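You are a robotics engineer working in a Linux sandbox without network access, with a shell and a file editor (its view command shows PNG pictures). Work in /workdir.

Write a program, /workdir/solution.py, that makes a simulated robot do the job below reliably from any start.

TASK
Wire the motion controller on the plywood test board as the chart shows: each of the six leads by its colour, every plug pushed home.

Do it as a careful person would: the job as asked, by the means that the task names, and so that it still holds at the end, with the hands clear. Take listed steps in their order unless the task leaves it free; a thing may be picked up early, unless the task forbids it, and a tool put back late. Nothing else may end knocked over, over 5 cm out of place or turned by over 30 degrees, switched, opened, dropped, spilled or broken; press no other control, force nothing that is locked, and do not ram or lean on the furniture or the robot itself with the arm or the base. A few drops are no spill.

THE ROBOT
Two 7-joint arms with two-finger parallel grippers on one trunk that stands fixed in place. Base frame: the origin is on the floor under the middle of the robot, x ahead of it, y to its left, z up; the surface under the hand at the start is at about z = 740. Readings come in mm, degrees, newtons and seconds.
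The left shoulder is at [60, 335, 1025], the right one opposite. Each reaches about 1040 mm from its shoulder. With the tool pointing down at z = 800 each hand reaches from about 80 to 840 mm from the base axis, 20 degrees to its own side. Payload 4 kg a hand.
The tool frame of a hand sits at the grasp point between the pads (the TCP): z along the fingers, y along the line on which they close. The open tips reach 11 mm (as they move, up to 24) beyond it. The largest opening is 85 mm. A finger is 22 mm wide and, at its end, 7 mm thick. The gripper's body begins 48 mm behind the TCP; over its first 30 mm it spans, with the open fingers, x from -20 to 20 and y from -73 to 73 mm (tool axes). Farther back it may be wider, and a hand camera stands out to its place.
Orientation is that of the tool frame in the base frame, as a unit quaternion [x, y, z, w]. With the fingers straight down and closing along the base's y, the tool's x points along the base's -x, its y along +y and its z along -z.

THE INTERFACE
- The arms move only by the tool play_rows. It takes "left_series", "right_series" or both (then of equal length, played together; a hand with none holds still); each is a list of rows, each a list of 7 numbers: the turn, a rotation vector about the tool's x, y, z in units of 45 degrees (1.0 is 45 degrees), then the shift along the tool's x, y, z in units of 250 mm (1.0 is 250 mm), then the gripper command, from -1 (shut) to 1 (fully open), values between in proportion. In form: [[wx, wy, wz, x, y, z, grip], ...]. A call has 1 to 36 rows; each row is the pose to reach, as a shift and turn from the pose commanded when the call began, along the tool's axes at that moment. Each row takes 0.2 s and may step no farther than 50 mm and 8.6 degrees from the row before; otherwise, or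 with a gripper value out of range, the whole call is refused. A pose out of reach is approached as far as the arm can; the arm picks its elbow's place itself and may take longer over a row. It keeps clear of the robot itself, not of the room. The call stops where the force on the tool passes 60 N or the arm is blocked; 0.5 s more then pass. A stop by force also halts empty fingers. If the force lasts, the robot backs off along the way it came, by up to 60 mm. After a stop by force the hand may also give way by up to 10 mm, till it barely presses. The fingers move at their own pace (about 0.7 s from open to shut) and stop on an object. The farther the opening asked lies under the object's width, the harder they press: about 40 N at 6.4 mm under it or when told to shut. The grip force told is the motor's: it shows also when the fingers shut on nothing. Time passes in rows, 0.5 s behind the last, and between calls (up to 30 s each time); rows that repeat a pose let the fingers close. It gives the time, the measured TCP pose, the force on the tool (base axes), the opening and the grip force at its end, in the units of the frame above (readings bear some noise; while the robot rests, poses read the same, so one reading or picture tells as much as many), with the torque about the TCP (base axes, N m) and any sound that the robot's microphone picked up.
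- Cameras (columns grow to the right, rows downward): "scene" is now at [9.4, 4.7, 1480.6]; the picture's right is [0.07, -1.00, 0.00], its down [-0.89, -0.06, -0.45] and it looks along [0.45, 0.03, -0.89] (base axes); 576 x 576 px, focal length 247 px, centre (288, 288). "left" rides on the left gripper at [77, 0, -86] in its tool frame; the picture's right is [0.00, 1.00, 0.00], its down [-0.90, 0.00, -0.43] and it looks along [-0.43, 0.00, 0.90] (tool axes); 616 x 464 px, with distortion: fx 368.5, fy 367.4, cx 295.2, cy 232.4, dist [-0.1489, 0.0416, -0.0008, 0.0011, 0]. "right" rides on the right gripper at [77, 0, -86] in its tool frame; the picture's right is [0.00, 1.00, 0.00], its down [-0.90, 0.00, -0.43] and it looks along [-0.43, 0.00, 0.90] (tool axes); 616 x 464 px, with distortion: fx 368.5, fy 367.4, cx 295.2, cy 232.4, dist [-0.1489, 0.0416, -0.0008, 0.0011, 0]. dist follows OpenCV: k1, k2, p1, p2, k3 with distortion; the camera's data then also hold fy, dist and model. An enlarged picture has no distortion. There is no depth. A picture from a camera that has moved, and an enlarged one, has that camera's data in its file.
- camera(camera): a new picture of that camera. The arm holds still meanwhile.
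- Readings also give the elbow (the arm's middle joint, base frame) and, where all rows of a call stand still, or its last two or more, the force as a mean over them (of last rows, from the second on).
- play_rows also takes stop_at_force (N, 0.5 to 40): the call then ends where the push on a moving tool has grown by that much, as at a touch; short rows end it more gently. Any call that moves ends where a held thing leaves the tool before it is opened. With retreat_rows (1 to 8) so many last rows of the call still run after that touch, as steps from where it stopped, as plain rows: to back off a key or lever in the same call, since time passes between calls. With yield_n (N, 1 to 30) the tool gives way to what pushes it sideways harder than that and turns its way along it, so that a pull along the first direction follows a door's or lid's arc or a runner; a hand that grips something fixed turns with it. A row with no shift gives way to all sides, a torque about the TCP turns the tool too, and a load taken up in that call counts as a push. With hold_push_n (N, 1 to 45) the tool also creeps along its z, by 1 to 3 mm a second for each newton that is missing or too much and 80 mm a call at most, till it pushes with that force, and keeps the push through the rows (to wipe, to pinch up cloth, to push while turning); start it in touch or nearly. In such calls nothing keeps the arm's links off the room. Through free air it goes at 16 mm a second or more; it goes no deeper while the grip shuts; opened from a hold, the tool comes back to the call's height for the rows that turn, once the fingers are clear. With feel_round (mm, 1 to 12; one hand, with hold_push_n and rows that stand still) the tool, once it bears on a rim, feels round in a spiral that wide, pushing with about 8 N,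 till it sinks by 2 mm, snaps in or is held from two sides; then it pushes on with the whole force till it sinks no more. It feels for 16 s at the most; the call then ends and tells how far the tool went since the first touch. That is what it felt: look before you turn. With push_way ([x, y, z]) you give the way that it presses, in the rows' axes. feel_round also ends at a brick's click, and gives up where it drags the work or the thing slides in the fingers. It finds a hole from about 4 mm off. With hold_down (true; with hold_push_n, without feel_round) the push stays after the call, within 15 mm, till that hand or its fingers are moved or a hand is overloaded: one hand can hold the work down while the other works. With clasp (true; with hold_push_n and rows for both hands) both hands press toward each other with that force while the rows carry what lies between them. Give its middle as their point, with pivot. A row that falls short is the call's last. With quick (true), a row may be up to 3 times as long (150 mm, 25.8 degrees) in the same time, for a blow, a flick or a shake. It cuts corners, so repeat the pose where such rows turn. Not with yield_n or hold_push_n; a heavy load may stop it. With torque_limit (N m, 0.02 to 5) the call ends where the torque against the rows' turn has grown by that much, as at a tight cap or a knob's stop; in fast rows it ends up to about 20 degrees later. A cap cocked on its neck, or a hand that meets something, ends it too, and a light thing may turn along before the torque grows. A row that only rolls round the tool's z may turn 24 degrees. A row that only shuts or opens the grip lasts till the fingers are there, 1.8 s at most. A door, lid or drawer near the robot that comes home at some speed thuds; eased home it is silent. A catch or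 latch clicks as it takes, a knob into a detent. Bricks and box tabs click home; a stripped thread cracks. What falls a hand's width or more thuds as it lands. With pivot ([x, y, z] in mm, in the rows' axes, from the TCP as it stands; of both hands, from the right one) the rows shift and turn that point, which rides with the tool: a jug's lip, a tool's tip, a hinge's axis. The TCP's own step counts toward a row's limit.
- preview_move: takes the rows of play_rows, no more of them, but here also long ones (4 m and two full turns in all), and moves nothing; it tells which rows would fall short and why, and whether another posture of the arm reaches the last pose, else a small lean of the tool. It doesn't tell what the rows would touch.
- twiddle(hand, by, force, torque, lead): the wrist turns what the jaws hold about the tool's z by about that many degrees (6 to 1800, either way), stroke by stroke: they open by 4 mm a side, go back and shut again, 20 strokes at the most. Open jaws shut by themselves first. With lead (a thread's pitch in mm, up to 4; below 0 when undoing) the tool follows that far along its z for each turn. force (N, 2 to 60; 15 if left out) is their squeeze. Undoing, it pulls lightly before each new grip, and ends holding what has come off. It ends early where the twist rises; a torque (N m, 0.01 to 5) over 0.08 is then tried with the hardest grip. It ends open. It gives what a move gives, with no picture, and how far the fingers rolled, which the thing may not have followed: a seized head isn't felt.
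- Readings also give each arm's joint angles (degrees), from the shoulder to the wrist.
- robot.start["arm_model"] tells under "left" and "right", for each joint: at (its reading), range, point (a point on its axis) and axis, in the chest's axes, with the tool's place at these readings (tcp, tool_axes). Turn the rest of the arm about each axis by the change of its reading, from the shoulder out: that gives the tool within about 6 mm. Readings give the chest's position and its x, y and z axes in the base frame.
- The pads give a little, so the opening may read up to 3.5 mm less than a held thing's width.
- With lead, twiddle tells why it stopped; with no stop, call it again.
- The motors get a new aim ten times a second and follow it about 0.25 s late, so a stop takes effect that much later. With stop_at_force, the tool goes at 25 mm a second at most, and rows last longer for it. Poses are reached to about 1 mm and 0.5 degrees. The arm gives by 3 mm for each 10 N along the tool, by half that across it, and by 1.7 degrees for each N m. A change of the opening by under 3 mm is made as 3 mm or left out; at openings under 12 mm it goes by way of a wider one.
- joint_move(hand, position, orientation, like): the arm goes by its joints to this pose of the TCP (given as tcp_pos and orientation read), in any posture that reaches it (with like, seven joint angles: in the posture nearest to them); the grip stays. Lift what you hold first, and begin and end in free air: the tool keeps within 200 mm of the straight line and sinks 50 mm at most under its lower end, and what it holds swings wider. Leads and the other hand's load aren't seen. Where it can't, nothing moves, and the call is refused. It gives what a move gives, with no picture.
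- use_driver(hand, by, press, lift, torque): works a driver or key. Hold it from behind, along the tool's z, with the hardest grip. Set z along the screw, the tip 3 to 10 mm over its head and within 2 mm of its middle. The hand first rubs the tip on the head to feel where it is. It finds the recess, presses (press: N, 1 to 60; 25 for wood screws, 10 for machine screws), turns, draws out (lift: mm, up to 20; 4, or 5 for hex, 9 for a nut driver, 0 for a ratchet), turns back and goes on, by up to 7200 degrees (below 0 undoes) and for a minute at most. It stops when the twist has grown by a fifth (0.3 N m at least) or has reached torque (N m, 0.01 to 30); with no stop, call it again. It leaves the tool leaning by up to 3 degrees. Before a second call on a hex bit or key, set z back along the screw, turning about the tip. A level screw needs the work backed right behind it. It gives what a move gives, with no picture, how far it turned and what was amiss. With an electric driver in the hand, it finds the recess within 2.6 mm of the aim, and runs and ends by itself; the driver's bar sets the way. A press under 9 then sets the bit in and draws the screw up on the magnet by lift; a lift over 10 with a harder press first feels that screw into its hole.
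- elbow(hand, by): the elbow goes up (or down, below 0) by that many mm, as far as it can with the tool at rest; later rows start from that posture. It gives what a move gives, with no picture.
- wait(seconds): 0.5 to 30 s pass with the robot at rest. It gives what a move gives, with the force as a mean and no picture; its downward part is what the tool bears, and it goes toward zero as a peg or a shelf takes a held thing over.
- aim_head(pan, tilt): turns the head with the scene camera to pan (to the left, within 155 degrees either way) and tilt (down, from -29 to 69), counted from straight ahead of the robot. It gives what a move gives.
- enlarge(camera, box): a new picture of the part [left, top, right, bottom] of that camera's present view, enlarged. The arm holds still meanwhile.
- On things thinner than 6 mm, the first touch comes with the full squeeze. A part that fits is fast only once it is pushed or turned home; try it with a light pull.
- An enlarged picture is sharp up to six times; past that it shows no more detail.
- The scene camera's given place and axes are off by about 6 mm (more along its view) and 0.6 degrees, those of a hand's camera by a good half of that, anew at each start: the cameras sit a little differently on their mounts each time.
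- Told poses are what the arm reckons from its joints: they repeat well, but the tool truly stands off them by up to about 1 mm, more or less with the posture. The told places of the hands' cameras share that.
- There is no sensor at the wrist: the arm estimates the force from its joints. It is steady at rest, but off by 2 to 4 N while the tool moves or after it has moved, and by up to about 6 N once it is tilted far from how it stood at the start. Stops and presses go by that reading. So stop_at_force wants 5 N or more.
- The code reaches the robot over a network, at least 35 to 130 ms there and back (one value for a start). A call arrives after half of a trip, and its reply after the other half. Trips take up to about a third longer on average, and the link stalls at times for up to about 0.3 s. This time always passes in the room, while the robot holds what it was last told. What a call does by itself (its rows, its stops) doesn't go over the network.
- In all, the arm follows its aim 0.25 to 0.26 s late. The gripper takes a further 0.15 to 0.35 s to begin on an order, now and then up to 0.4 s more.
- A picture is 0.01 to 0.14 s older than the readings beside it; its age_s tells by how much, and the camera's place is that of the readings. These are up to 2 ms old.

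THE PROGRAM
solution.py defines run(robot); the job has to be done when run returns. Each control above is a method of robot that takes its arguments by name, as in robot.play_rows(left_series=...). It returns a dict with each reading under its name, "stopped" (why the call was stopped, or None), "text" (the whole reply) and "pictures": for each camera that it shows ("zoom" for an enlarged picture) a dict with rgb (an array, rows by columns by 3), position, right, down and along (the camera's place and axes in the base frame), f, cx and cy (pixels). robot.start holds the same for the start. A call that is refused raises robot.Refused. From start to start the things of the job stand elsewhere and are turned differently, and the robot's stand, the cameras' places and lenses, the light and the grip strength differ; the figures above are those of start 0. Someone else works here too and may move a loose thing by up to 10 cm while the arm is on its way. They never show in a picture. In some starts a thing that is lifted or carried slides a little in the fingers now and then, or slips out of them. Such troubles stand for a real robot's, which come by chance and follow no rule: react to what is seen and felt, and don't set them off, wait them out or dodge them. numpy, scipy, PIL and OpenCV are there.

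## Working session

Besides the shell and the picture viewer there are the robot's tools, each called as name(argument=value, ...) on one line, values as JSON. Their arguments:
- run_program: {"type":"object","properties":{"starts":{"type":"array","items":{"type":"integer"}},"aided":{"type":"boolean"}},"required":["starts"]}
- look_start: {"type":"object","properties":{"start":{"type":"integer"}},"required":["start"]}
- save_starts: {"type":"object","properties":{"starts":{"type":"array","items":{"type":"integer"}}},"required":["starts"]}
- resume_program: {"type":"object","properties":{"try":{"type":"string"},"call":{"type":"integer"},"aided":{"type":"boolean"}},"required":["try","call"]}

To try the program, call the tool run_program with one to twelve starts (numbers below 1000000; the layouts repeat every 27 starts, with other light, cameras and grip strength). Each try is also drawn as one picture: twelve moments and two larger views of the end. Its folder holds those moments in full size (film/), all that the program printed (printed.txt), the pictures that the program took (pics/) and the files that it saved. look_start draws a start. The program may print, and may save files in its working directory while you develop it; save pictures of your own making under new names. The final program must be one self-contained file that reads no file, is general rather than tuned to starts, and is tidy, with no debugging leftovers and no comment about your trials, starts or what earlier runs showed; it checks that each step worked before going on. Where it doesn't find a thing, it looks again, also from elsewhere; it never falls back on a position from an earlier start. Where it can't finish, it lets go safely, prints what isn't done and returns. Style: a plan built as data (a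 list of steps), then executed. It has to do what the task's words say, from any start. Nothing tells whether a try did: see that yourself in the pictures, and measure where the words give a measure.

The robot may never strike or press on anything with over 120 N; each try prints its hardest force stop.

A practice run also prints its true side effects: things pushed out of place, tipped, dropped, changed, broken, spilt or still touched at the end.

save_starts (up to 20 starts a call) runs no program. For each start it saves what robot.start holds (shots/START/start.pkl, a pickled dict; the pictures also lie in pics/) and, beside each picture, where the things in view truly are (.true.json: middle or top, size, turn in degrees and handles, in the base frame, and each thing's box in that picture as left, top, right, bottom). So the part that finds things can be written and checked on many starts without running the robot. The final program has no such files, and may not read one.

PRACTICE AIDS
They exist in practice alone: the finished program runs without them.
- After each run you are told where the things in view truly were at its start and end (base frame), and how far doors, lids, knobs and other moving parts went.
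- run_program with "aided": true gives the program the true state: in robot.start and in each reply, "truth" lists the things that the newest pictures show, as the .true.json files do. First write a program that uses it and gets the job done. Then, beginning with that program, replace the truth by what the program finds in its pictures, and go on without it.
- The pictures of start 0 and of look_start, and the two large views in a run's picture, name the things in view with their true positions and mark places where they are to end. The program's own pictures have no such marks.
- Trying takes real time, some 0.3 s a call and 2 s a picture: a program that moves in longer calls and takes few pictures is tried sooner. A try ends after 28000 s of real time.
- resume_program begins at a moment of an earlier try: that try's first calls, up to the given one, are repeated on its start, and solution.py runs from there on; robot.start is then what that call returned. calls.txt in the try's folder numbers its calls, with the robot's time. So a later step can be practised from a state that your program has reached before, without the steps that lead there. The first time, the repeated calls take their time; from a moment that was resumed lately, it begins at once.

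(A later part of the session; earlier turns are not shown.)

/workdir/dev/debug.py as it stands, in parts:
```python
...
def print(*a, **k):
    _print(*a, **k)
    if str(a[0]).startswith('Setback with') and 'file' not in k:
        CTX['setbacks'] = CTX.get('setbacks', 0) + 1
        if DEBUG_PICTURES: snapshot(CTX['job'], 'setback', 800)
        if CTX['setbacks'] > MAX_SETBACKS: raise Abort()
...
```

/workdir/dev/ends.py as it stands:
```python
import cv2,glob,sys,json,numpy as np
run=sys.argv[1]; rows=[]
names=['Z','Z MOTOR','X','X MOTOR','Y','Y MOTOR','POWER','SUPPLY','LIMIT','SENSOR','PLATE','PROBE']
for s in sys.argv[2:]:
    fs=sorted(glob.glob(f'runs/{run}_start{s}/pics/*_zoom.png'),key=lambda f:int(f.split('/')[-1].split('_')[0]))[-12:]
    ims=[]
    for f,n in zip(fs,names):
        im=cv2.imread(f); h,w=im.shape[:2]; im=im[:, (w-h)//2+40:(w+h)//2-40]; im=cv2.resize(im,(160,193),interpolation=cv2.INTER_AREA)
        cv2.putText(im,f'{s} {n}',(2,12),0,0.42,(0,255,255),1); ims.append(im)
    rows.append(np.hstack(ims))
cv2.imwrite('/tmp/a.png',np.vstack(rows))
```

View /workdir/runs/047_start218/film.png

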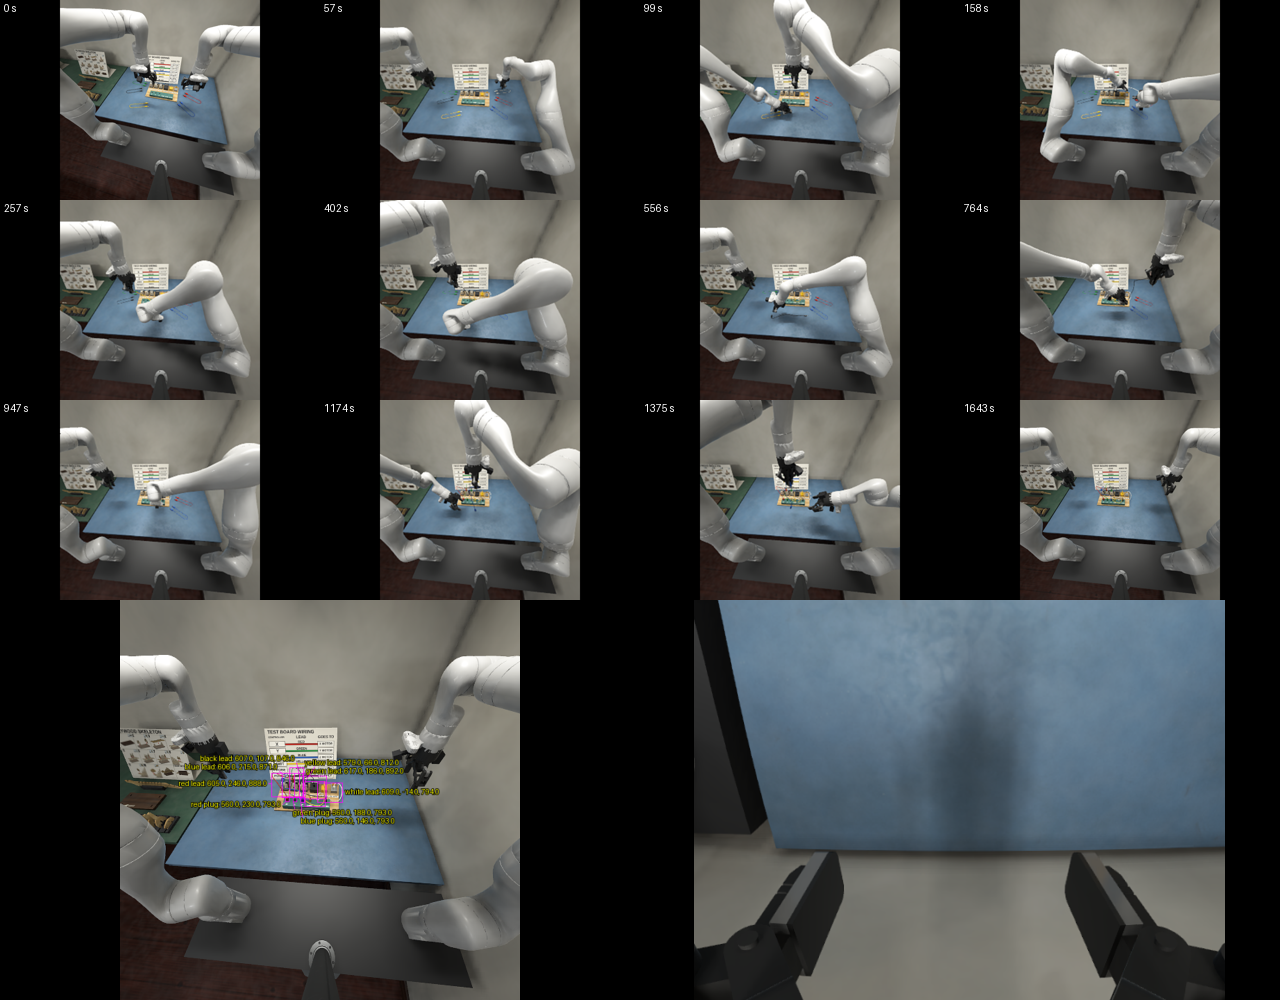

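```bash
cd /workdir && cat > solution.py <<'EOF'
def run(robot):
    print(robot.start['text'])
    robot.camera(camera='scene'); robot.camera(camera='left'); robot.camera(camera='right')
EOF
```

```text
(no output)
```

resume_program(try="047_start218", call=283)

```text
start 218: the program ran to its end; ended at 518 s after 3 calls; force stops 0; side effects: cw power plug out is still touched; cw power lead is still touched; picture: runs/048_start218/film.png
truly, at the start (base frame, mm): red lead middle [587.0, -234.0, 743.0]; red plug middle [609.0, -131.0, 747.0], turned -110.0 degrees; red plug middle [646.0, -147.0, 747.0], turned -103.0 degrees; green lead middle [698.0, 462.0, 743.0]; green plug middle [670.0, 361.0, 747.0], turned -89.0 degrees; green plug middle [710.0, 358.0, 747.0], turned -87.0 degrees; blue lead middle [434.0, -172.0, 743.0]; blue plug middle [479.0, -77.0, 747.0], turned -123.0 degrees; blue plug middle [511.0, -101.0, 747.0], turned -116.0 degrees; yellow lead middle [383.0, 352.0, 743.0]; yellow plug middle [393.0, 247.0, 746.0], turned -69.0 degrees; yellow plug middle [432.0, 258.0, 746.0], turned -60.0 degrees; white lead middle [758.0, -244.0, 743.0]; white plug middle [714.0, -149.0, 746.0], turned -75.0 degrees; white plug middle [752.0, -139.0, 746.0], turned -59.0 degrees; black lead middle [561.0, 474.0, 743.0]
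truly, at the end (base frame, mm): red lead middle [587.0, -234.0, 743.0]; red plug middle [609.0, -131.0, 747.0], turned -110.0 degrees; red plug middle [646.0, -147.0, 747.0], turned -103.0 degrees; green lead middle [698.0, 462.0, 743.0]; green plug middle [670.0, 361.0, 747.0], turned -89.0 degrees; green plug middle [710.0, 358.0, 747.0], turned -87.0 degrees; blue lead middle [434.0, -172.0, 743.0]; blue plug middle [479.0, -77.0, 747.0], turned -123.0 degrees; blue plug middle [511.0, -101.0, 747.0], turned -116.0 degrees; yellow lead middle [583.0, 76.0, 814.0]; yellow plug middle [560.0, 104.0, 793.0], turned -90.0 degrees; yellow plug middle [668.0, 33.0, 791.0], turned 121.0 degrees; white lead middle [610.0, -14.0, 795.0]; white plug middle [560.0, 62.0, 793.0], turned 90.0 degrees; white plug middle [664.0, -23.0, 785.0], turned -59.0 degrees; black lead middle [420.0, 166.0, 930.0]
time_s: 517.6
left_tcp_pos: [414.9, 220.8, 890.9]
left_orientation: [0.701, 0.7, -0.092, 0.1]
left_ft_force: [1.0, -4.6, 5.2]
left_wrist_torque: [0.08, -0.12, 0.28]
left_grip_width: 2.4
left_grasp_force: 44.0
left_joint angles: [-27.8, 25.7, -42.3, 117.0, 2.8, 39.7, -103.0]
left_elbow: [214.9, 419.9, 1406.2]
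right_tcp_pos: [413.8, 70.4, 1061.3]
right_orientation: [-0.084, 0.943, -0.128, 0.296]
right_ft_force: [-2.0, 0.0, -6.2]
right_wrist_torque: [0.41, -0.34, 0.65]
right_grip_width: 12.8
right_grasp_force: 43.9
right_joint angles: [51.7, 30.1, -28.6, 79.3, 51.8, 83.2, 101.5]
right_elbow: [194.1, -170.2, 1390.1]
left joints allow a turn about the tool's z of: [350.0, -120.0]
right joints allow a turn about the tool's z of: [310.0, -80.0]
chest position: [-0.2, 0.0, 1024.9]
chest axes: [[1.0, 0.0, 0.0], [0.0, 1.0, 0.0001], [0.0, -0.0001, 1.0]]
head pan, tilt: [4.0, 52.0]
stops so far: 3
stopped in row 6 (right hand): the arm was blocked; the commanded pose is now the measured one
```

```bash
cd /workdir && cp solution_v11.py solution.py && ls runs/048_start218/pics | tail -8 && python3 - <<'EOF'
import cv2,glob,numpy as np
fs=sorted(glob.glob('/workdir/runs/048_start218/pics/*.png'))[-3:]
ims=[cv2.imread(f) for f in fs]; print(fs)
ims=[cv2.resize(i[100:400,100:476],None,fx=2,fy=2) if i.shape[0]==576 else cv2.copyMakeBorder(i,0,136,0,0,0) for i in ims]
cv2.imwrite('/tmp/a.png',np.hstack(ims))
EOF
grep -h -i "blocked\|near the robot" runs/*/log.txt | cut -c1-330 | tail -20
```

```text
327_scene.json
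327_scene.png
328_left.json
328_left.png
329_right.json
329_right.png
['/workdir/runs/048_start218/pics/327_scene.png', '/workdir/runs/048_start218/pics/328_left.png', '/workdir/runs/048_start218/pics/329_right.png']
 758.4       ! play_rows {} ['stopped in row 8 (right hand): the arm was blocked; the commanded pose is now the measured one']
 758.4   SETBACK in carry_to_station stopped in row 8 (right hand): the arm was blocked; the commanded pose is now the measured one | l [396 109 1046] w11.9 F[-5 -6 -4] q[-13 1 -24 116 -38 50 -107] | r [453 -21 895] w13.3 F[5 5 7] q[58 26 4 120 72 27 60]
 911.6       ! play_rows {} ['stopped in row 6 (right hand): the arm was blocked; the commanded pose is now the measured one']
 911.6   SETBACK in hand_over stopped in row 6 (right hand): the arm was blocked; the commanded pose is now the measured one | l [410 175 978] w12.1 F[2 -8 2] q[20 12 11 110 -22 58 -87] | r [415 -110 974] w13.1 F[-2 5 -3] q[76 16 21 118 46 49 100]
 915.8       ! play_rows {} ['stopped in row 6 (right hand): the arm was blocked; the commanded pose is now the measured one']
 915.8   SETBACK in hand_over stopped in row 6 (right hand): the arm was blocked; the commanded pose is now the measured one | l [410 176 979] w12.1 F[2 -8 0] q[20 12 11 109 -22 59 -87] | r [414 -109 974] w13.1 F[-1 6 -3] q[75 15 20 119 47 48 99]
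 919.9       ! play_rows {} ['stopped in row 6 (right hand): the arm was blocked; the commanded pose is now the measured one']
 919.9   SETBACK in hand_over stopped in row 6 (right hand): the arm was blocked; the commanded pose is now the measured one | l [410 176 980] w12.1 F[0 -7 1] q[20 12 11 109 -22 59 -87] | r [415 -109 974] w13.1 F[-1 5 -4] q[74 16 18 118 46 49 100]
 924.1       ! play_rows {} ['stopped in row 6 (right hand): the arm was blocked; the commanded pose is now the measured one']
 924.1   SETBACK in hand_over stopped in row 6 (right hand): the arm was blocked; the commanded pose is now the measured one | l [410 176 979] w12.1 F[0 -8 1] q[20 12 11 109 -22 58 -87] | r [414 -110 975] w13.1 F[-2 4 -4] q[73 15 17 118 47 49 99]
 499.6       ! play_rows {} ['stopped in row 6 (right hand): the arm was blocked; the commanded pose is now the measured one']
 499.6   SETBACK in hand_over stopped in row 6 (right hand): the arm was blocked; the commanded pose is now the measured one | l [411 134 871] w12.0 F[1 -6 6] q[25 23 8 116 -26 39 -88] | r [412 -67 1082] w1.6 F[-2 6 -8] q[22 20 -54 98 55 84 100]
1025.7       ! play_rows {} ["stopped in row 2 (right hand): the arm was blocked (arm near the robot's body); the commanded pose is now the measured one"]
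1025.7   SETBACK in close_in stopped in row 2 (right hand): the arm was blocked (arm near the robot's body); the commanded pose is now the measured one | l [410 34 1103] w13.9 F[-1 0 -1] q[35 14 3 81 -12 78 -120] | r [370 -16 845] w85.2 F[-2 -1 -2] q[-86 -39 -140 120 36 20 76]
1197.2       ! play_rows {} ['stopped in row 10 (left hand): the arm was blocked; the commanded pose is now the measured one']
1197.2   SETBACK in gather stopped in row 10 (left hand): the arm was blocked; the commanded pose is now the measured one | l [641 -6 920] w12.1 F[-1 -3 -7] q[14 42 -10 77 -24 42 -126] | r [480 -106 1000] w12.7 F[0 1 1] q[7 15 -43 115 57 43 94]
1200.1       ! play_rows {} ['stopped in row 8 (left hand): the arm was blocked; the commanded pose is now the measured one']
1200.1   SETBACK in gather stopped in row 8 (left hand): the arm was blocked; the commanded pose is now the measured one | l [629 -12 926] w12.1 F[-1 -2 -6] q[17 44 -7 71 -23 52 -131] | r [480 -106 1000] w12.7 F[0 1 1] q[7 15 -43 115 57 43 94]
1203.0       ! play_rows {} ['stopped in row 8 (left hand): the arm was blocked; the commanded pose is now the measured one']
1203.0   SETBACK in gather stopped in row 8 (left hand): the arm was blocked; the commanded pose is now the measured one | l [619 -16 930] w12.1 F[0 -2 -5] q[19 46 -5 65 -22 61 -135] | r [480 -106 1000] w12.7 F[0 1 1] q[7 15 -43 115 57 43 94]
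```

View /tmp/a.png

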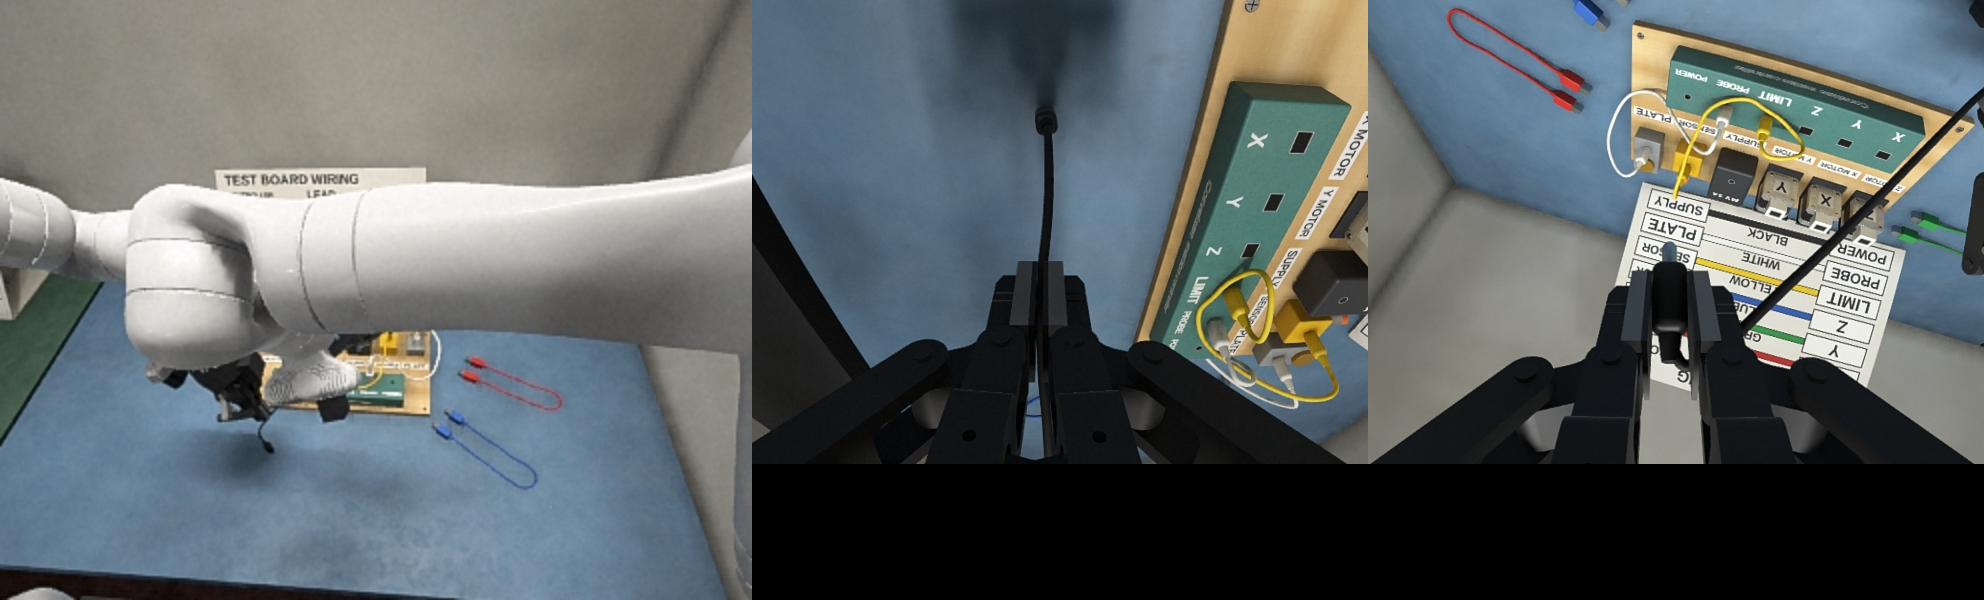

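run_program(starts=[219,220,221,222,223,224,225,226,238,240,245,263], aided=false)

```text
start 219: the program ran to its end; ended at 1154 s after 634 calls; force stops 0; side effects: none; picture: runs/049_start219/film.png
truly, at the start (base frame, mm): red lead middle [605.0, -400.0, 743.0]; red plug middle [590.0, -296.0, 747.0], turned -89.0 degrees; red plug middle [630.0, -298.0, 747.0], turned -82.0 degrees; green lead middle [732.0, 343.0, 743.0]; green plug middle [694.0, 245.0, 747.0], turned -95.0 degrees; green plug middle [734.0, 238.0, 747.0], turned -92.0 degrees; blue lead middle [473.0, -288.0, 743.0]; blue plug middle [419.0, -197.0, 747.0], turned -67.0 degrees; blue plug middle [457.0, -184.0, 747.0], turned -60.0 degrees; yellow lead middle [521.0, 253.0, 743.0]; yellow plug middle [453.0, 173.0, 746.0], turned -115.0 degrees; yellow plug middle [487.0, 153.0, 746.0], turned -106.0 degrees; white lead middle [720.0, -396.0, 743.0]; white plug middle [678.0, -300.0, 746.0], turned -76.0 degrees; white plug middle [717.0, -291.0, 746.0], turned -61.0 degrees; black lead middle [614.0, 297.0, 743.0]
truly, at the end (base frame, mm): red lead middle [626.0, 19.0, 836.0]; red plug middle [560.0, 80.0, 793.0], turned 89.0 degrees; red plug middle [670.0, 63.0, 823.0], turned -91.0 degrees; green lead middle [617.0, 32.0, 891.0]; green plug middle [670.0, 5.0, 823.0], turned 90.0 degrees; green plug middle [560.0, 38.0, 793.0], turned -90.0 degrees; blue lead middle [654.0, 23.0, 848.0]; blue plug middle [560.0, -4.0, 793.0], turned 89.0 degrees; blue plug middle [670.0, 121.0, 823.0], turned -91.0 degrees; yellow lead middle [641.0, -30.0, 821.0]; yellow plug middle [560.0, -46.0, 793.0], turned -91.0 degrees; white lead middle [607.0,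 -167.0, 798.0]; white plug middle [560.0, -88.0, 793.0], turned 89.0 degrees; white plug middle [664.0, -173.0, 785.0], turned -61.0 degrees; black lead middle [633.0, -100.0, 882.0]; black plug middle [560.0, -130.0, 795.0], turned -91.0 degrees
Setback with the red lead from X to X MOTOR: stopped in row 7 (left hand): the held thing left the tool; the commanded pose is now the measured one.

start 220: the program ran to its end; ended at 1606 s after 907 calls; force stops 0; side effects: none; picture: runs/049_start220/film.png
truly, at the start (base frame, mm): red lead middle [675.0, -236.0, 745.0]; red plug middle [608.0, -151.0, 748.0], turned -60.0 degrees; red plug middle [641.0, -140.0, 748.0], turned -58.0 degrees; green lead middle [639.0, 455.0, 743.0]; green plug middle [682.0, 359.0, 747.0], turned -37.0 degrees; green plug middle [715.0, 384.0, 747.0], turned -68.0 degrees; blue lead middle [474.0, -208.0, 743.0]; blue plug middle [518.0, -113.0, 747.0], turned -122.0 degrees; blue plug middle [550.0, -136.0, 747.0], turned -116.0 degrees; yellow lead middle [395.0, 374.0, 743.0]; yellow plug middle [377.0, 270.0, 746.0], turned -85.0 degrees; yellow plug middle [417.0, 271.0, 746.0], turned -75.0 degrees; white lead middle [641.0, -222.0, 743.0]; white plug middle [687.0, -126.0, 746.0], turned -75.0 degrees; white plug middle [719.0, -153.0, 746.0], turned 52.0 degrees; black lead middle [581.0, 506.0, 744.0]
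truly, at the end (base frame, mm): red lead middle [600.0, 178.0, 831.0]; red plug middle [560.0, 230.0, 793.0], turned -91.0 degrees; green lead middle [621.0, 136.0, 853.0]; green plug middle [670.0, 155.0, 823.0], turned 90.0 degrees; green plug middle [560.0, 188.0, 793.0], turned -90.0 degrees; blue lead middle [641.0, 172.0, 848.0]; yellow lead middle [603.0, 17.0, 827.0]; yellow plug middle [560.0, 104.0, 793.0], turned 89.0 degrees; white lead middle [609.0, -16.0, 794.0]; white plug middle [560.0, 62.0, 793.0], turned 89.0 degrees; black lead middle [628.0, 54.0, 883.0]; black plug middle [559.0, 20.0, 795.0], turned -91.0 degrees
Setback with the yellow lead from LIMIT to SENSOR: stopped in row 13 (right hand): the held thing left the tool; the commanded pose is now the measured one.
Setback with the green lead from Y to Y MOTOR: stopped in row 6 (left hand): the held thing left the tool; the commanded pose is now the measured one.

start 221: the program ran to its end; ended at 1696 s after 924 calls; force stops 0; side effects: none; picture: runs/049_start221/film.png
truly, at the start (base frame, mm): red lead middle [650.0, -283.0, 744.0]; red plug middle [593.0, -197.0, 747.0], turned 6.0 degrees; red plug middle [619.0, -182.0, 748.0], turned -59.0 degrees; green lead middle [761.0, 384.0, 743.0]; green plug middle [777.0, 280.0, 747.0], turned -65.0 degrees; green plug middle [814.0, 294.0, 747.0], turned -62.0 degrees; blue lead middle [438.0, -245.0, 743.0]; blue plug middle [433.0, -140.0, 747.0], turned -95.0 degrees; blue plug middle [472.0, -146.0, 747.0], turned -88.0 degrees; yellow lead middle [407.0, 313.0, 743.0]; yellow plug middle [430.0, 210.0, 746.0], turned -62.0 degrees; yellow plug middle [466.0, 226.0, 746.0], turned -53.0 degrees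; white lead middle [689.0, -257.0, 743.0]; white plug middle [670.0, -148.0, 746.0], turned -32.0 degrees; white plug middle [713.0, -161.0, 746.0], turned -90.0 degrees; black lead middle [598.0, 447.0, 743.0]
truly, at the end (base frame, mm): red lead middle [625.0, 130.0, 818.0]; red plug middle [560.0, 180.0, 793.0], turned 90.0 degrees; green lead middle [613.0, 78.0, 849.0]; green plug middle [670.0, 105.0, 823.0], turned -91.0 degrees; green plug middle [560.0, 138.0, 793.0], turned -90.0 degrees; blue lead middle [631.0, 126.0, 826.0]; blue plug middle [670.0, 221.0, 823.0], turned -91.0 degrees; yellow lead middle [579.0, 16.0, 812.0]; yellow plug middle [560.0, 54.0, 793.0], turned -90.0 degrees; white lead middle [607.0, -67.0, 797.0]; white plug middle [560.0, 12.0, 793.0], turned 88.0 degrees; black lead middle [568.0, 34.0, 840.0]; black plug middle [561.0, -30.0, 795.0], turned -91.0 degrees
Setback with the white lead from PROBE to PLATE: stopped in row 9 (right hand): the held thing left the tool; the commanded pose is now the measured one.
Setback with the green lead from Y to Y MOTOR: the lead has slipped from the right hand.
Setback with the green lead from Y to Y MOTOR: the green plug does not hang so that it can be taken.
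Setback with the red lead from X to X MOTOR: stopped in row 4 (right hand): the held thing left the tool; the commanded pose is now the measured one.

start 222: the program ran to its end; ended at 1262 s after 692 calls; force stops 0; side effects: none; picture: runs/049_start222/film.png
truly, at the start (base frame, mm): red lead middle [607.0, -365.0, 743.0]; red plug middle [592.0, -261.0, 747.0], turned -89.0 degrees; red plug middle [632.0, -263.0, 747.0], turned -83.0 degrees; green lead middle [733.0, 419.0, 743.0]; green plug middle [679.0, 330.0, 747.0], turned -105.0 degrees; green plug middle [716.0, 316.0, 747.0], turned -103.0 degrees; blue lead middle [528.0, -297.0, 743.0]; blue plug middle [454.0, -223.0, 747.0], turned -52.0 degrees; blue plug middle [487.0, -200.0, 747.0], turned -46.0 degrees; yellow lead middle [411.0, 310.0, 743.0]; yellow plug middle [446.0, 210.0, 746.0], turned -55.0 degrees; yellow plug middle [481.0, 230.0, 746.0], turned -46.0 degrees; white lead middle [733.0, -354.0, 743.0]; white plug middle [707.0, -252.0, 746.0], turned -86.0 degrees; white plug middle [747.0, -250.0, 746.0], turned -70.0 degrees; black lead middle [641.0, 362.0, 743.0]
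truly, at the end (base frame, mm): red lead middle [604.0, 146.0, 887.0]; red plug middle [559.0, 130.0, 793.0], turned 90.0 degrees; green lead middle [614.0, 76.0, 894.0]; green plug middle [670.0, 55.0, 823.0], turned 89.0 degrees; blue lead middle [653.0, 78.0, 838.0]; yellow lead middle [642.0, 20.0, 819.0]; yellow plug middle [560.0, 4.0, 793.0], turned -93.0 degrees; white lead middle [607.0, -117.0, 798.0]; white plug middle [560.0, -38.0, 793.0], turned 89.0 degrees; black lead middle [632.0, -52.0, 881.0]; black plug middle [559.0, -80.0, 795.0], turned -92.0 degrees; skull half middle [389.0, 720.0, 763.0], turned 0.0 degrees; tall rib middle [390.0, 756.0, 798.0], turned -90.0 degrees
Setback with the green lead from Y to Y MOTOR: the green plug does not hang so that it can be taken.

start 223: the program ran to its end; ended at 1027 s after 582 calls; force stops 0; side effects: none; picture: runs/049_start223/film.png
truly, at the start (base frame, mm): red lead middle [602.0, -329.0, 743.0]; red plug middle [586.0, -225.0, 747.0], turned -89.0 degrees; red plug middle [626.0, -227.0, 747.0], turned -82.0 degrees; green lead middle [666.0, 393.0, 744.0]; green plug middle [675.0, 288.0, 748.0], turned -73.0 degrees; green plug middle [715.0, 301.0, 747.0], turned 5.0 degrees; blue lead middle [416.0, -206.0, 743.0]; blue plug middle [403.0, -102.0, 747.0], turned -91.0 degrees; blue plug middle [443.0, -104.0, 747.0], turned -84.0 degrees; yellow lead middle [393.0, 374.0, 743.0]; yellow plug middle [433.0, 276.0, 746.0], turned -52.0 degrees; yellow plug middle [467.0, 298.0, 746.0], turned -43.0 degrees; white lead middle [819.0, -264.0, 743.0]; white plug middle [770.0, -171.0, 746.0], turned -72.0 degrees; white plug middle [808.0, -160.0, 746.0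], turned -56.0 degrees; black lead middle [643.0, 355.0, 743.0]
truly, at the end (base frame, mm): red lead middle [624.0, 68.0, 840.0]; red plug middle [560.0, 130.0, 793.0], turned 91.0 degrees; red plug middle [670.0, 113.0, 823.0], turned -90.0 degrees; green lead middle [616.0, 83.0, 891.0]; green plug middle [670.0, 55.0, 823.0], turned 90.0 degrees; green plug middle [560.0, 88.0, 793.0], turned -91.0 degrees; blue lead middle [653.0, 74.0, 852.0]; blue plug middle [560.0, 46.0, 793.0], turned 89.0 degrees; blue plug middle [670.0, 171.0, 823.0], turned -91.0 degrees; yellow lead middle [642.0, 21.0, 823.0]; yellow plug middle [560.0, 4.0, 793.0], turned -95.0 degrees; white lead middle [609.0, -115.0, 796.0]; white plug middle [560.0, -38.0, 793.0], turned 89.0 degrees; black lead middle [634.0, -52.0, 880.0]; black plug middle [560.0, -80.0, 795.0], turned -90.0 degrees; skull half middle [389.0, 720.0, 763.0], turned 0.0 degrees

start 224: the program ran to its end; ended at 1649 s after 870 calls; force stops 0; side effects: none; picture: runs/049_start224/film.png
truly, at the start (base frame, mm): red lead middle [641.0, -314.0, 743.0]; red plug middle [592.0, -221.0, 747.0], turned -70.0 degrees; red plug middle [630.0, -209.0, 747.0], turned -63.0 degrees; green lead middle [737.0, 446.0, 743.0]; green plug middle [687.0, 354.0, 747.0], turned -102.0 degrees; green plug middle [725.0, 342.0, 747.0], turned -100.0 degrees; blue lead middle [421.0, -265.0, 743.0]; blue plug middle [428.0, -160.0, 747.0], turned -102.0 degrees; blue plug middle [467.0, -170.0, 747.0], turned -95.0 degrees; yellow lead middle [507.0, 453.0, 743.0]; yellow plug middle [488.0, 349.0, 746.0], turned -85.0 degrees; yellow plug middle [528.0, 349.0, 746.0], turned -75.0 degrees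; white lead middle [758.0, -248.0, 743.0]; white plug middle [686.0, -171.0, 746.0], turned -57.0 degrees; white plug middle [720.0, -150.0, 746.0], turned -41.0 degrees; black lead middle [661.0, 397.0, 743.0]
truly, at the end (base frame, mm): red lead middle [619.0, 172.0, 890.0]; red plug middle [670.0, 163.0, 823.0], turned -90.0 degrees; red plug middle [561.0, 181.0, 794.0], turned 90.0 degrees; green lead middle [628.0, 178.0, 854.0]; green plug middle [670.0, 105.0, 823.0], turned 89.0 degrees; green plug middle [560.0, 139.0, 793.0], turned -90.0 degrees; blue lead middle [653.0, 128.0, 834.0]; blue plug middle [560.0, 96.0, 793.0], turned 90.0 degrees; yellow lead middle [598.0, -24.0, 818.0]; yellow plug middle [560.0, 54.0, 793.0], turned 90.0 degrees; white lead middle [609.0, -66.0, 797.0]; white plug middle [560.0, 12.0, 793.0], turned 87.0 degrees; black lead middle [576.0, 42.0, 819.0]; black plug middle [559.0, -30.0, 795.0], turned -90.0 degrees
Setback with the yellow lead from LIMIT to SENSOR: the yellow plug does not go into LIMIT.
Setback with the red lead from X to X MOTOR: the plug has slid in the left hand.
Setback with the red lead from X to X MOTOR: stopped in row 11 (left hand): the held thing left the tool; the commanded pose is now the measured one.

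start 225: the program ran to its end; ended at 1250 s after 687 calls; force stops 0; side effects: none; picture: runs/049_start225/film.png
truly, at the start (base frame, mm): red lead middle [682.0, -209.0, 748.0]; red plug middle [649.0, -113.0, 748.0], turned -78.0 degrees; red plug middle [688.0, -105.0, 747.0], turned 61.0 degrees; green lead middle [700.0, 502.0, 744.0]; green plug middle [717.0, 400.0, 747.0], turned -151.0 degrees; blue lead middle [415.0, -159.0, 743.0]; blue plug middle [433.0, -55.0, 747.0], turned -107.0 degrees; blue plug middle [471.0, -70.0, 747.0], turned -101.0 degrees; yellow lead middle [345.0, 361.0, 743.0]; yellow plug middle [378.0, 261.0, 746.0], turned -56.0 degrees; yellow plug middle [413.0, 281.0, 746.0], turned -47.0 degrees; white lead middle [648.0, -284.0, 743.0]; white plug middle [617.0, -183.0, 746.0], turned -82.0 degrees; white plug middle [657.0, -179.0, 746.0], turned -28.0 degrees; black lead middle [646.0, 512.0, 744.0]; black plug middle [610.0, 418.0, 746.0], turned 68.0 degrees
truly, at the end (base frame, mm): red lead middle [622.0, 162.0, 847.0]; green lead middle [616.0, 124.0, 878.0]; green plug middle [670.0, 155.0, 823.0], turned 90.0 degrees; green plug middle [560.0, 188.0, 793.0], turned 90.0 degrees; blue lead middle [631.0, 171.0, 835.0]; yellow lead middle [642.0, 120.0, 820.0]; yellow plug middle [560.0, 104.0, 793.0], turned -90.0 degrees; white lead middle [607.0, -17.0, 801.0]; white plug middle [560.0, 62.0, 793.0], turned 89.0 degrees; black lead middle [641.0, 38.0, 874.0]; black plug middle [560.0, 20.0, 795.0], turned -90.0 degrees
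Setback with the white lead from PROBE to PLATE: stopped in row 7 (right hand): the held thing left the tool; the commanded pose is now the measured one.
Setback with the black lead from POWER to SUPPLY: stopped in row 7 (left hand): the held thing left the tool; the commanded pose is now the measured one.
Setback with the blue lead from Z to Z MOTOR: stopped in row 9 (right hand): the held thing left the tool; the commanded pose is now the measured one.

start 226: the program ran to its end; ended at 1054 s after 585 calls; force stops 0; side effects: none; picture: runs/049_start226/film.png
truly, at the start (base frame, mm): red lead middle [622.0, -261.0, 743.0]; red plug middle [614.0, -156.0, 747.0], turned -93.0 degrees; red plug middle [654.0, -161.0, 747.0], turned -87.0 degrees; green lead middle [644.0, 450.0, 743.0]; green plug middle [636.0, 346.0, 747.0], turned -78.0 degrees; green plug middle [676.0, 351.0, 747.0], turned -75.0 degrees; blue lead middle [498.0, -225.0, 743.0]; blue plug middle [473.0, -123.0, 747.0], turned -84.0 degrees; blue plug middle [513.0, -121.0, 747.0], turned -77.0 degrees; yellow lead middle [453.0, 462.0, 743.0]; yellow plug middle [417.0, 362.0, 746.0], turned -95.0 degrees; yellow plug middle [457.0, 356.0, 746.0], turned -85.0 degrees; white lead middle [800.0, -181.0, 743.0]; white plug middle [775.0, -79.0, 746.0], turned -86.0 degrees; white plug middle [815.0, -77.0, 746.0], turned -70.0 degrees; black lead middle [566.0, 460.0, 743.0]
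truly, at the end (base frame, mm): red lead middle [604.0, 251.0, 881.0]; green lead middle [613.0, 181.0, 895.0]; green plug middle [670.0, 155.0, 823.0], turned 89.0 degrees; green plug middle [560.0, 188.0, 793.0], turned -91.0 degrees; blue lead middle [586.0, 218.0, 886.0]; yellow lead middle [641.0, 121.0, 831.0]; yellow plug middle [560.0, 104.0, 793.0], turned -97.0 degrees; white lead middle [609.0, -16.0, 796.0]; white plug middle [560.0, 62.0, 793.0], turned 90.0 degrees; black lead middle [633.0, 50.0, 881.0]; black plug middle [560.0, 20.0, 795.0], turned -91.0 degrees

start 238: the program ran to its end; ended at 1537 s after 865 calls; force stops 0; side effects: none; picture: runs/049_start238/film.png
truly, at the start (base frame, mm): red lead middle [656.0, -203.0, 744.0]; red plug middle [644.0, -101.0, 747.0], turned -20.0 degrees; red plug middle [675.0, -99.0, 747.0], turned -2.0 degrees; green lead middle [699.0, 470.0, 745.0]; green plug middle [730.0, 371.0, 747.0], turned -159.0 degrees; green plug middle [765.0, 389.0, 747.0], turned -115.0 degrees; blue lead middle [483.0, -124.0, 743.0]; blue plug middle [478.0, -19.0, 747.0], turned -95.0 degrees; blue plug middle [518.0, -25.0, 747.0], turned -88.0 degrees; yellow lead middle [550.0, 379.0, 743.0]; yellow plug middle [471.0, 310.0, 746.0], turned -124.0 degrees; yellow plug middle [502.0, 285.0, 746.0], turned -114.0 degrees; white lead middle [709.0, -212.0, 744.0]; white plug middle [752.0, -113.0, 746.0], turned -124.0 degrees; white plug middle [766.0, -131.0, 746.0], turned 174.0 degrees; black lead middle [702.0, 494.0, 754.0]
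truly, at the end (base frame, mm): red lead middle [684.0, 255.0, 819.0]; red plug middle [610.0, 230.0, 793.0], turned 89.0 degrees; red plug middle [720.0, 213.0, 823.0], turned -91.0 degrees; green lead middle [648.0, 133.0, 830.0]; green plug middle [720.0, 155.0, 823.0], turned -90.0 degrees; green plug middle [610.0, 187.0, 793.0], turned -90.0 degrees; blue lead middle [702.0, 173.0, 853.0]; blue plug middle [610.0, 146.0, 793.0], turned 89.0 degrees; blue plug middle [720.0, 271.0, 823.0], turned -90.0 degrees; yellow lead middle [692.0, 120.0, 822.0]; yellow plug middle [610.0, 104.0, 793.0], turned -91.0 degrees; white lead middle [658.0, -16.0, 799.0]; white plug middle [610.0, 62.0, 793.0], turned 89.0 degrees; black lead middle [653.0, 78.0, 887.0]; black plug middle [610.0, 20.0, 795.0], turned 179.0 degrees
Setback with the black lead from POWER to SUPPLY: stopped in row 5 (left hand): the held thing left the tool; the commanded pose is now the measured one.
Setback with the green lead from Y to Y MOTOR: stopped in row 9 (left hand): the held thing left the tool; the commanded pose is now the measured one.
Setback with the green lead from Y to Y MOTOR: stopped in row 6 (left hand): the held thing left the tool; the commanded pose is now the measured one.
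Setback with the red lead from X to X MOTOR: stopped in row 12 (left hand): the held thing left the tool; the commanded pose is now the measured one.

start 240: the program ran to its end; ended at 1305 s after 731 calls; force stops 0; side effects: none; picture: runs/049_start240/film.png
truly, at the start (base frame, mm): red lead middle [605.0, -309.0, 743.0]; red plug middle [590.0, -205.0, 747.0], turned -89.0 degrees; red plug middle [630.0, -207.0, 747.0], turned -82.0 degrees; green lead middle [651.0, 368.0, 743.0]; green plug middle [687.0, 271.0, 747.0], turned -59.0 degrees; green plug middle [721.0, 289.0, 747.0], turned 98.0 degrees; blue lead middle [476.0, -271.0, 743.0]; blue plug middle [426.0, -179.0, 747.0], turned -69.0 degrees; blue plug middle [464.0, -167.0, 747.0], turned -62.0 degrees; yellow lead middle [514.0, 348.0, 743.0]; yellow plug middle [490.0, 245.0, 746.0], turned -86.0 degrees; yellow plug middle [530.0, 244.0, 746.0], turned -76.0 degrees; white lead middle [706.0, -303.0, 743.0]; white plug middle [672.0, -204.0, 746.0], turned -81.0 degrees; white plug middle [711.0, -198.0, 746.0], turned -65.0 degrees; black lead middle [567.0, 365.0, 744.0]
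truly, at the end (base frame, mm): red lead middle [628.0, 73.0, 830.0]; red plug middle [560.0, 130.0, 793.0], turned 90.0 degrees; green lead middle [617.0, 91.0, 889.0]; green plug middle [670.0, 55.0, 823.0], turned 90.0 degrees; green plug middle [560.0, 88.0, 793.0], turned -90.0 degrees; blue lead middle [653.0, 76.0, 845.0]; blue plug middle [560.0, 46.0, 793.0], turned 89.0 degrees; yellow lead middle [584.0, -71.0, 817.0]; yellow plug middle [560.0, 4.0, 793.0], turned 89.0 degrees; white lead middle [609.0, -115.0, 797.0]; white plug middle [560.0, -38.0, 793.0], turned 87.0 degrees; black lead middle [633.0, -50.0, 882.0]; black plug middle [560.0, -80.0, 795.0], turned -90.0 degrees; skull half middle [390.0, 720.0, 763.0], turned 0.0 degrees; tall rib middle [390.0, 756.0, 798.0], turned -90.0 degrees
Setback with the yellow lead from LIMIT to SENSOR: stopped in row 10 (right hand): the held thing left the tool; the commanded pose is now the measured one.
Setback with the yellow lead from LIMIT to SENSOR: the plug has slid in the right hand.

start 245: the program ran to its end; ended at 1270 s after 715 calls; force stops 0; side effects: none; picture: runs/049_start245/film.png
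truly, at the start (base frame, mm): red lead middle [586.0, -234.0, 743.0]; red plug middle [609.0, -131.0, 747.0], turned -110.0 degrees; red plug middle [646.0, -147.0, 747.0], turned -103.0 degrees; green lead middle [699.0, 462.0, 743.0]; green plug middle [670.0, 361.0, 747.0], turned -89.0 degrees; green plug middle [710.0, 358.0, 747.0], turned -87.0 degrees; blue lead middle [434.0, -172.0, 743.0]; blue plug middle [479.0, -77.0, 747.0], turned -123.0 degrees; blue plug middle [511.0, -101.0, 747.0], turned -116.0 degrees; yellow lead middle [383.0, 352.0, 743.0]; yellow plug middle [393.0, 247.0, 746.0], turned -69.0 degrees; yellow plug middle [432.0, 258.0, 746.0], turned -60.0 degrees; white lead middle [758.0, -244.0, 743.0]; white plug middle [714.0, -149.0, 746.0], turned -75.0 degrees; white plug middle [752.0, -139.0, 746.0], turned -59.0 degrees; black lead middle [561.0, 473.0, 743.0]
truly, at the end (base frame, mm): red lead middle [625.0, 169.0, 840.0]; red plug middle [560.0, 230.0, 793.0], turned 89.0 degrees; green lead middle [617.0, 187.0, 891.0]; green plug middle [670.0, 155.0, 823.0], turned 90.0 degrees; green plug middle [560.0, 188.0, 793.0], turned -90.0 degrees; blue lead middle [609.0, 213.0, 872.0]; blue plug middle [560.0, 146.0, 793.0], turned 89.0 degrees; yellow lead middle [643.0, 119.0, 819.0]; yellow plug middle [560.0, 104.0, 793.0], turned -91.0 degrees; white lead middle [607.0, -17.0, 798.0]; white plug middle [560.0, 62.0, 793.0], turned 89.0 degrees; black lead middle [569.0, 84.0, 835.0]; black plug middle [560.0, 20.0, 795.0], turned -91.0 degrees
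Setback with the red lead from X to X MOTOR: stopped in row 8 (right hand): the held thing left the tool; the commanded pose is now the measured one.
Setback with the blue lead from Z to Z MOTOR: stopped in row 5 (right hand): the held thing left the tool; the commanded pose is now the measured one.

start 263: the program ran to its end; ended at 1810 s after 976 calls; force stops 0; side effects: none; picture: runs/049_start263/film.png
truly, at the start (base frame, mm): red lead middle [599.0, -313.0, 743.0]; red plug middle [596.0, -209.0, 747.0], turned -99.0 degrees; red plug middle [638.0, -214.0, 747.0], turned -74.0 degrees; green lead middle [679.0, 389.0, 745.0]; green plug middle [724.0, 293.0, 747.0], turned -23.0 degrees; green plug middle [746.0, 314.0, 747.0], turned 23.0 degrees; blue lead middle [546.0, -303.0, 745.0]; blue plug middle [476.0, -230.0, 747.0], turned 30.0 degrees; blue plug middle [507.0, -201.0, 747.0], turned -19.0 degrees; yellow lead middle [415.0, 325.0, 743.0]; yellow plug middle [445.0, 224.0, 746.0], turned -59.0 degrees; yellow plug middle [480.0, 242.0, 746.0], turned -49.0 degrees; white lead middle [715.0, -360.0, 743.0]; white plug middle [686.0, -259.0, 746.0], turned -84.0 degrees; white plug middle [726.0, -255.0, 746.0], turned -68.0 degrees; black lead middle [633.0, 374.0, 743.0]
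truly, at the end (base frame, mm): red lead middle [604.0, 147.0, 886.0]; red plug middle [559.0, 130.0, 793.0], turned 90.0 degrees; green lead middle [613.0, 77.0, 893.0]; green plug middle [670.0, 55.0, 823.0], turned 89.0 degrees; green plug middle [560.0, 88.0, 793.0], turned -90.0 degrees; blue lead middle [653.0, 77.0, 836.0]; yellow lead middle [643.0, 19.0, 819.0]; yellow plug middle [560.0, 4.0, 793.0], turned -91.0 degrees; white lead middle [650.0, -47.0, 814.0]; white plug middle [560.0, -38.0, 793.0], turned -91.0 degrees; black lead middle [633.0, -51.0, 882.0]; black plug middle [560.0, -81.0, 795.0], turned -92.0 degrees; skull half middle [390.0, 720.0, 763.0], turned 0.0 degrees; tall rib middle [390.0, 756.0, 798.0], turned -90.0 degrees
Setback with the white lead from PROBE to PLATE: stopped in row 13 (right hand): the held thing left the tool; the commanded pose is now the measured one.
Setback with the white lead from PROBE to PLATE: the white plug does not hang so that it can be taken.
Setback with the yellow lead from LIMIT to SENSOR: stopped in row 10 (left hand): the held thing left the tool; the commanded pose is now the measured one.
```

```bash
cd /workdir; python3 dev/ends.py 049 219 220 221 222 223 224; cp /tmp/a.png /tmp/b.png; python3 dev/ends.py 049 225 226 238 240 245 263
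```

```text
(no output)
```

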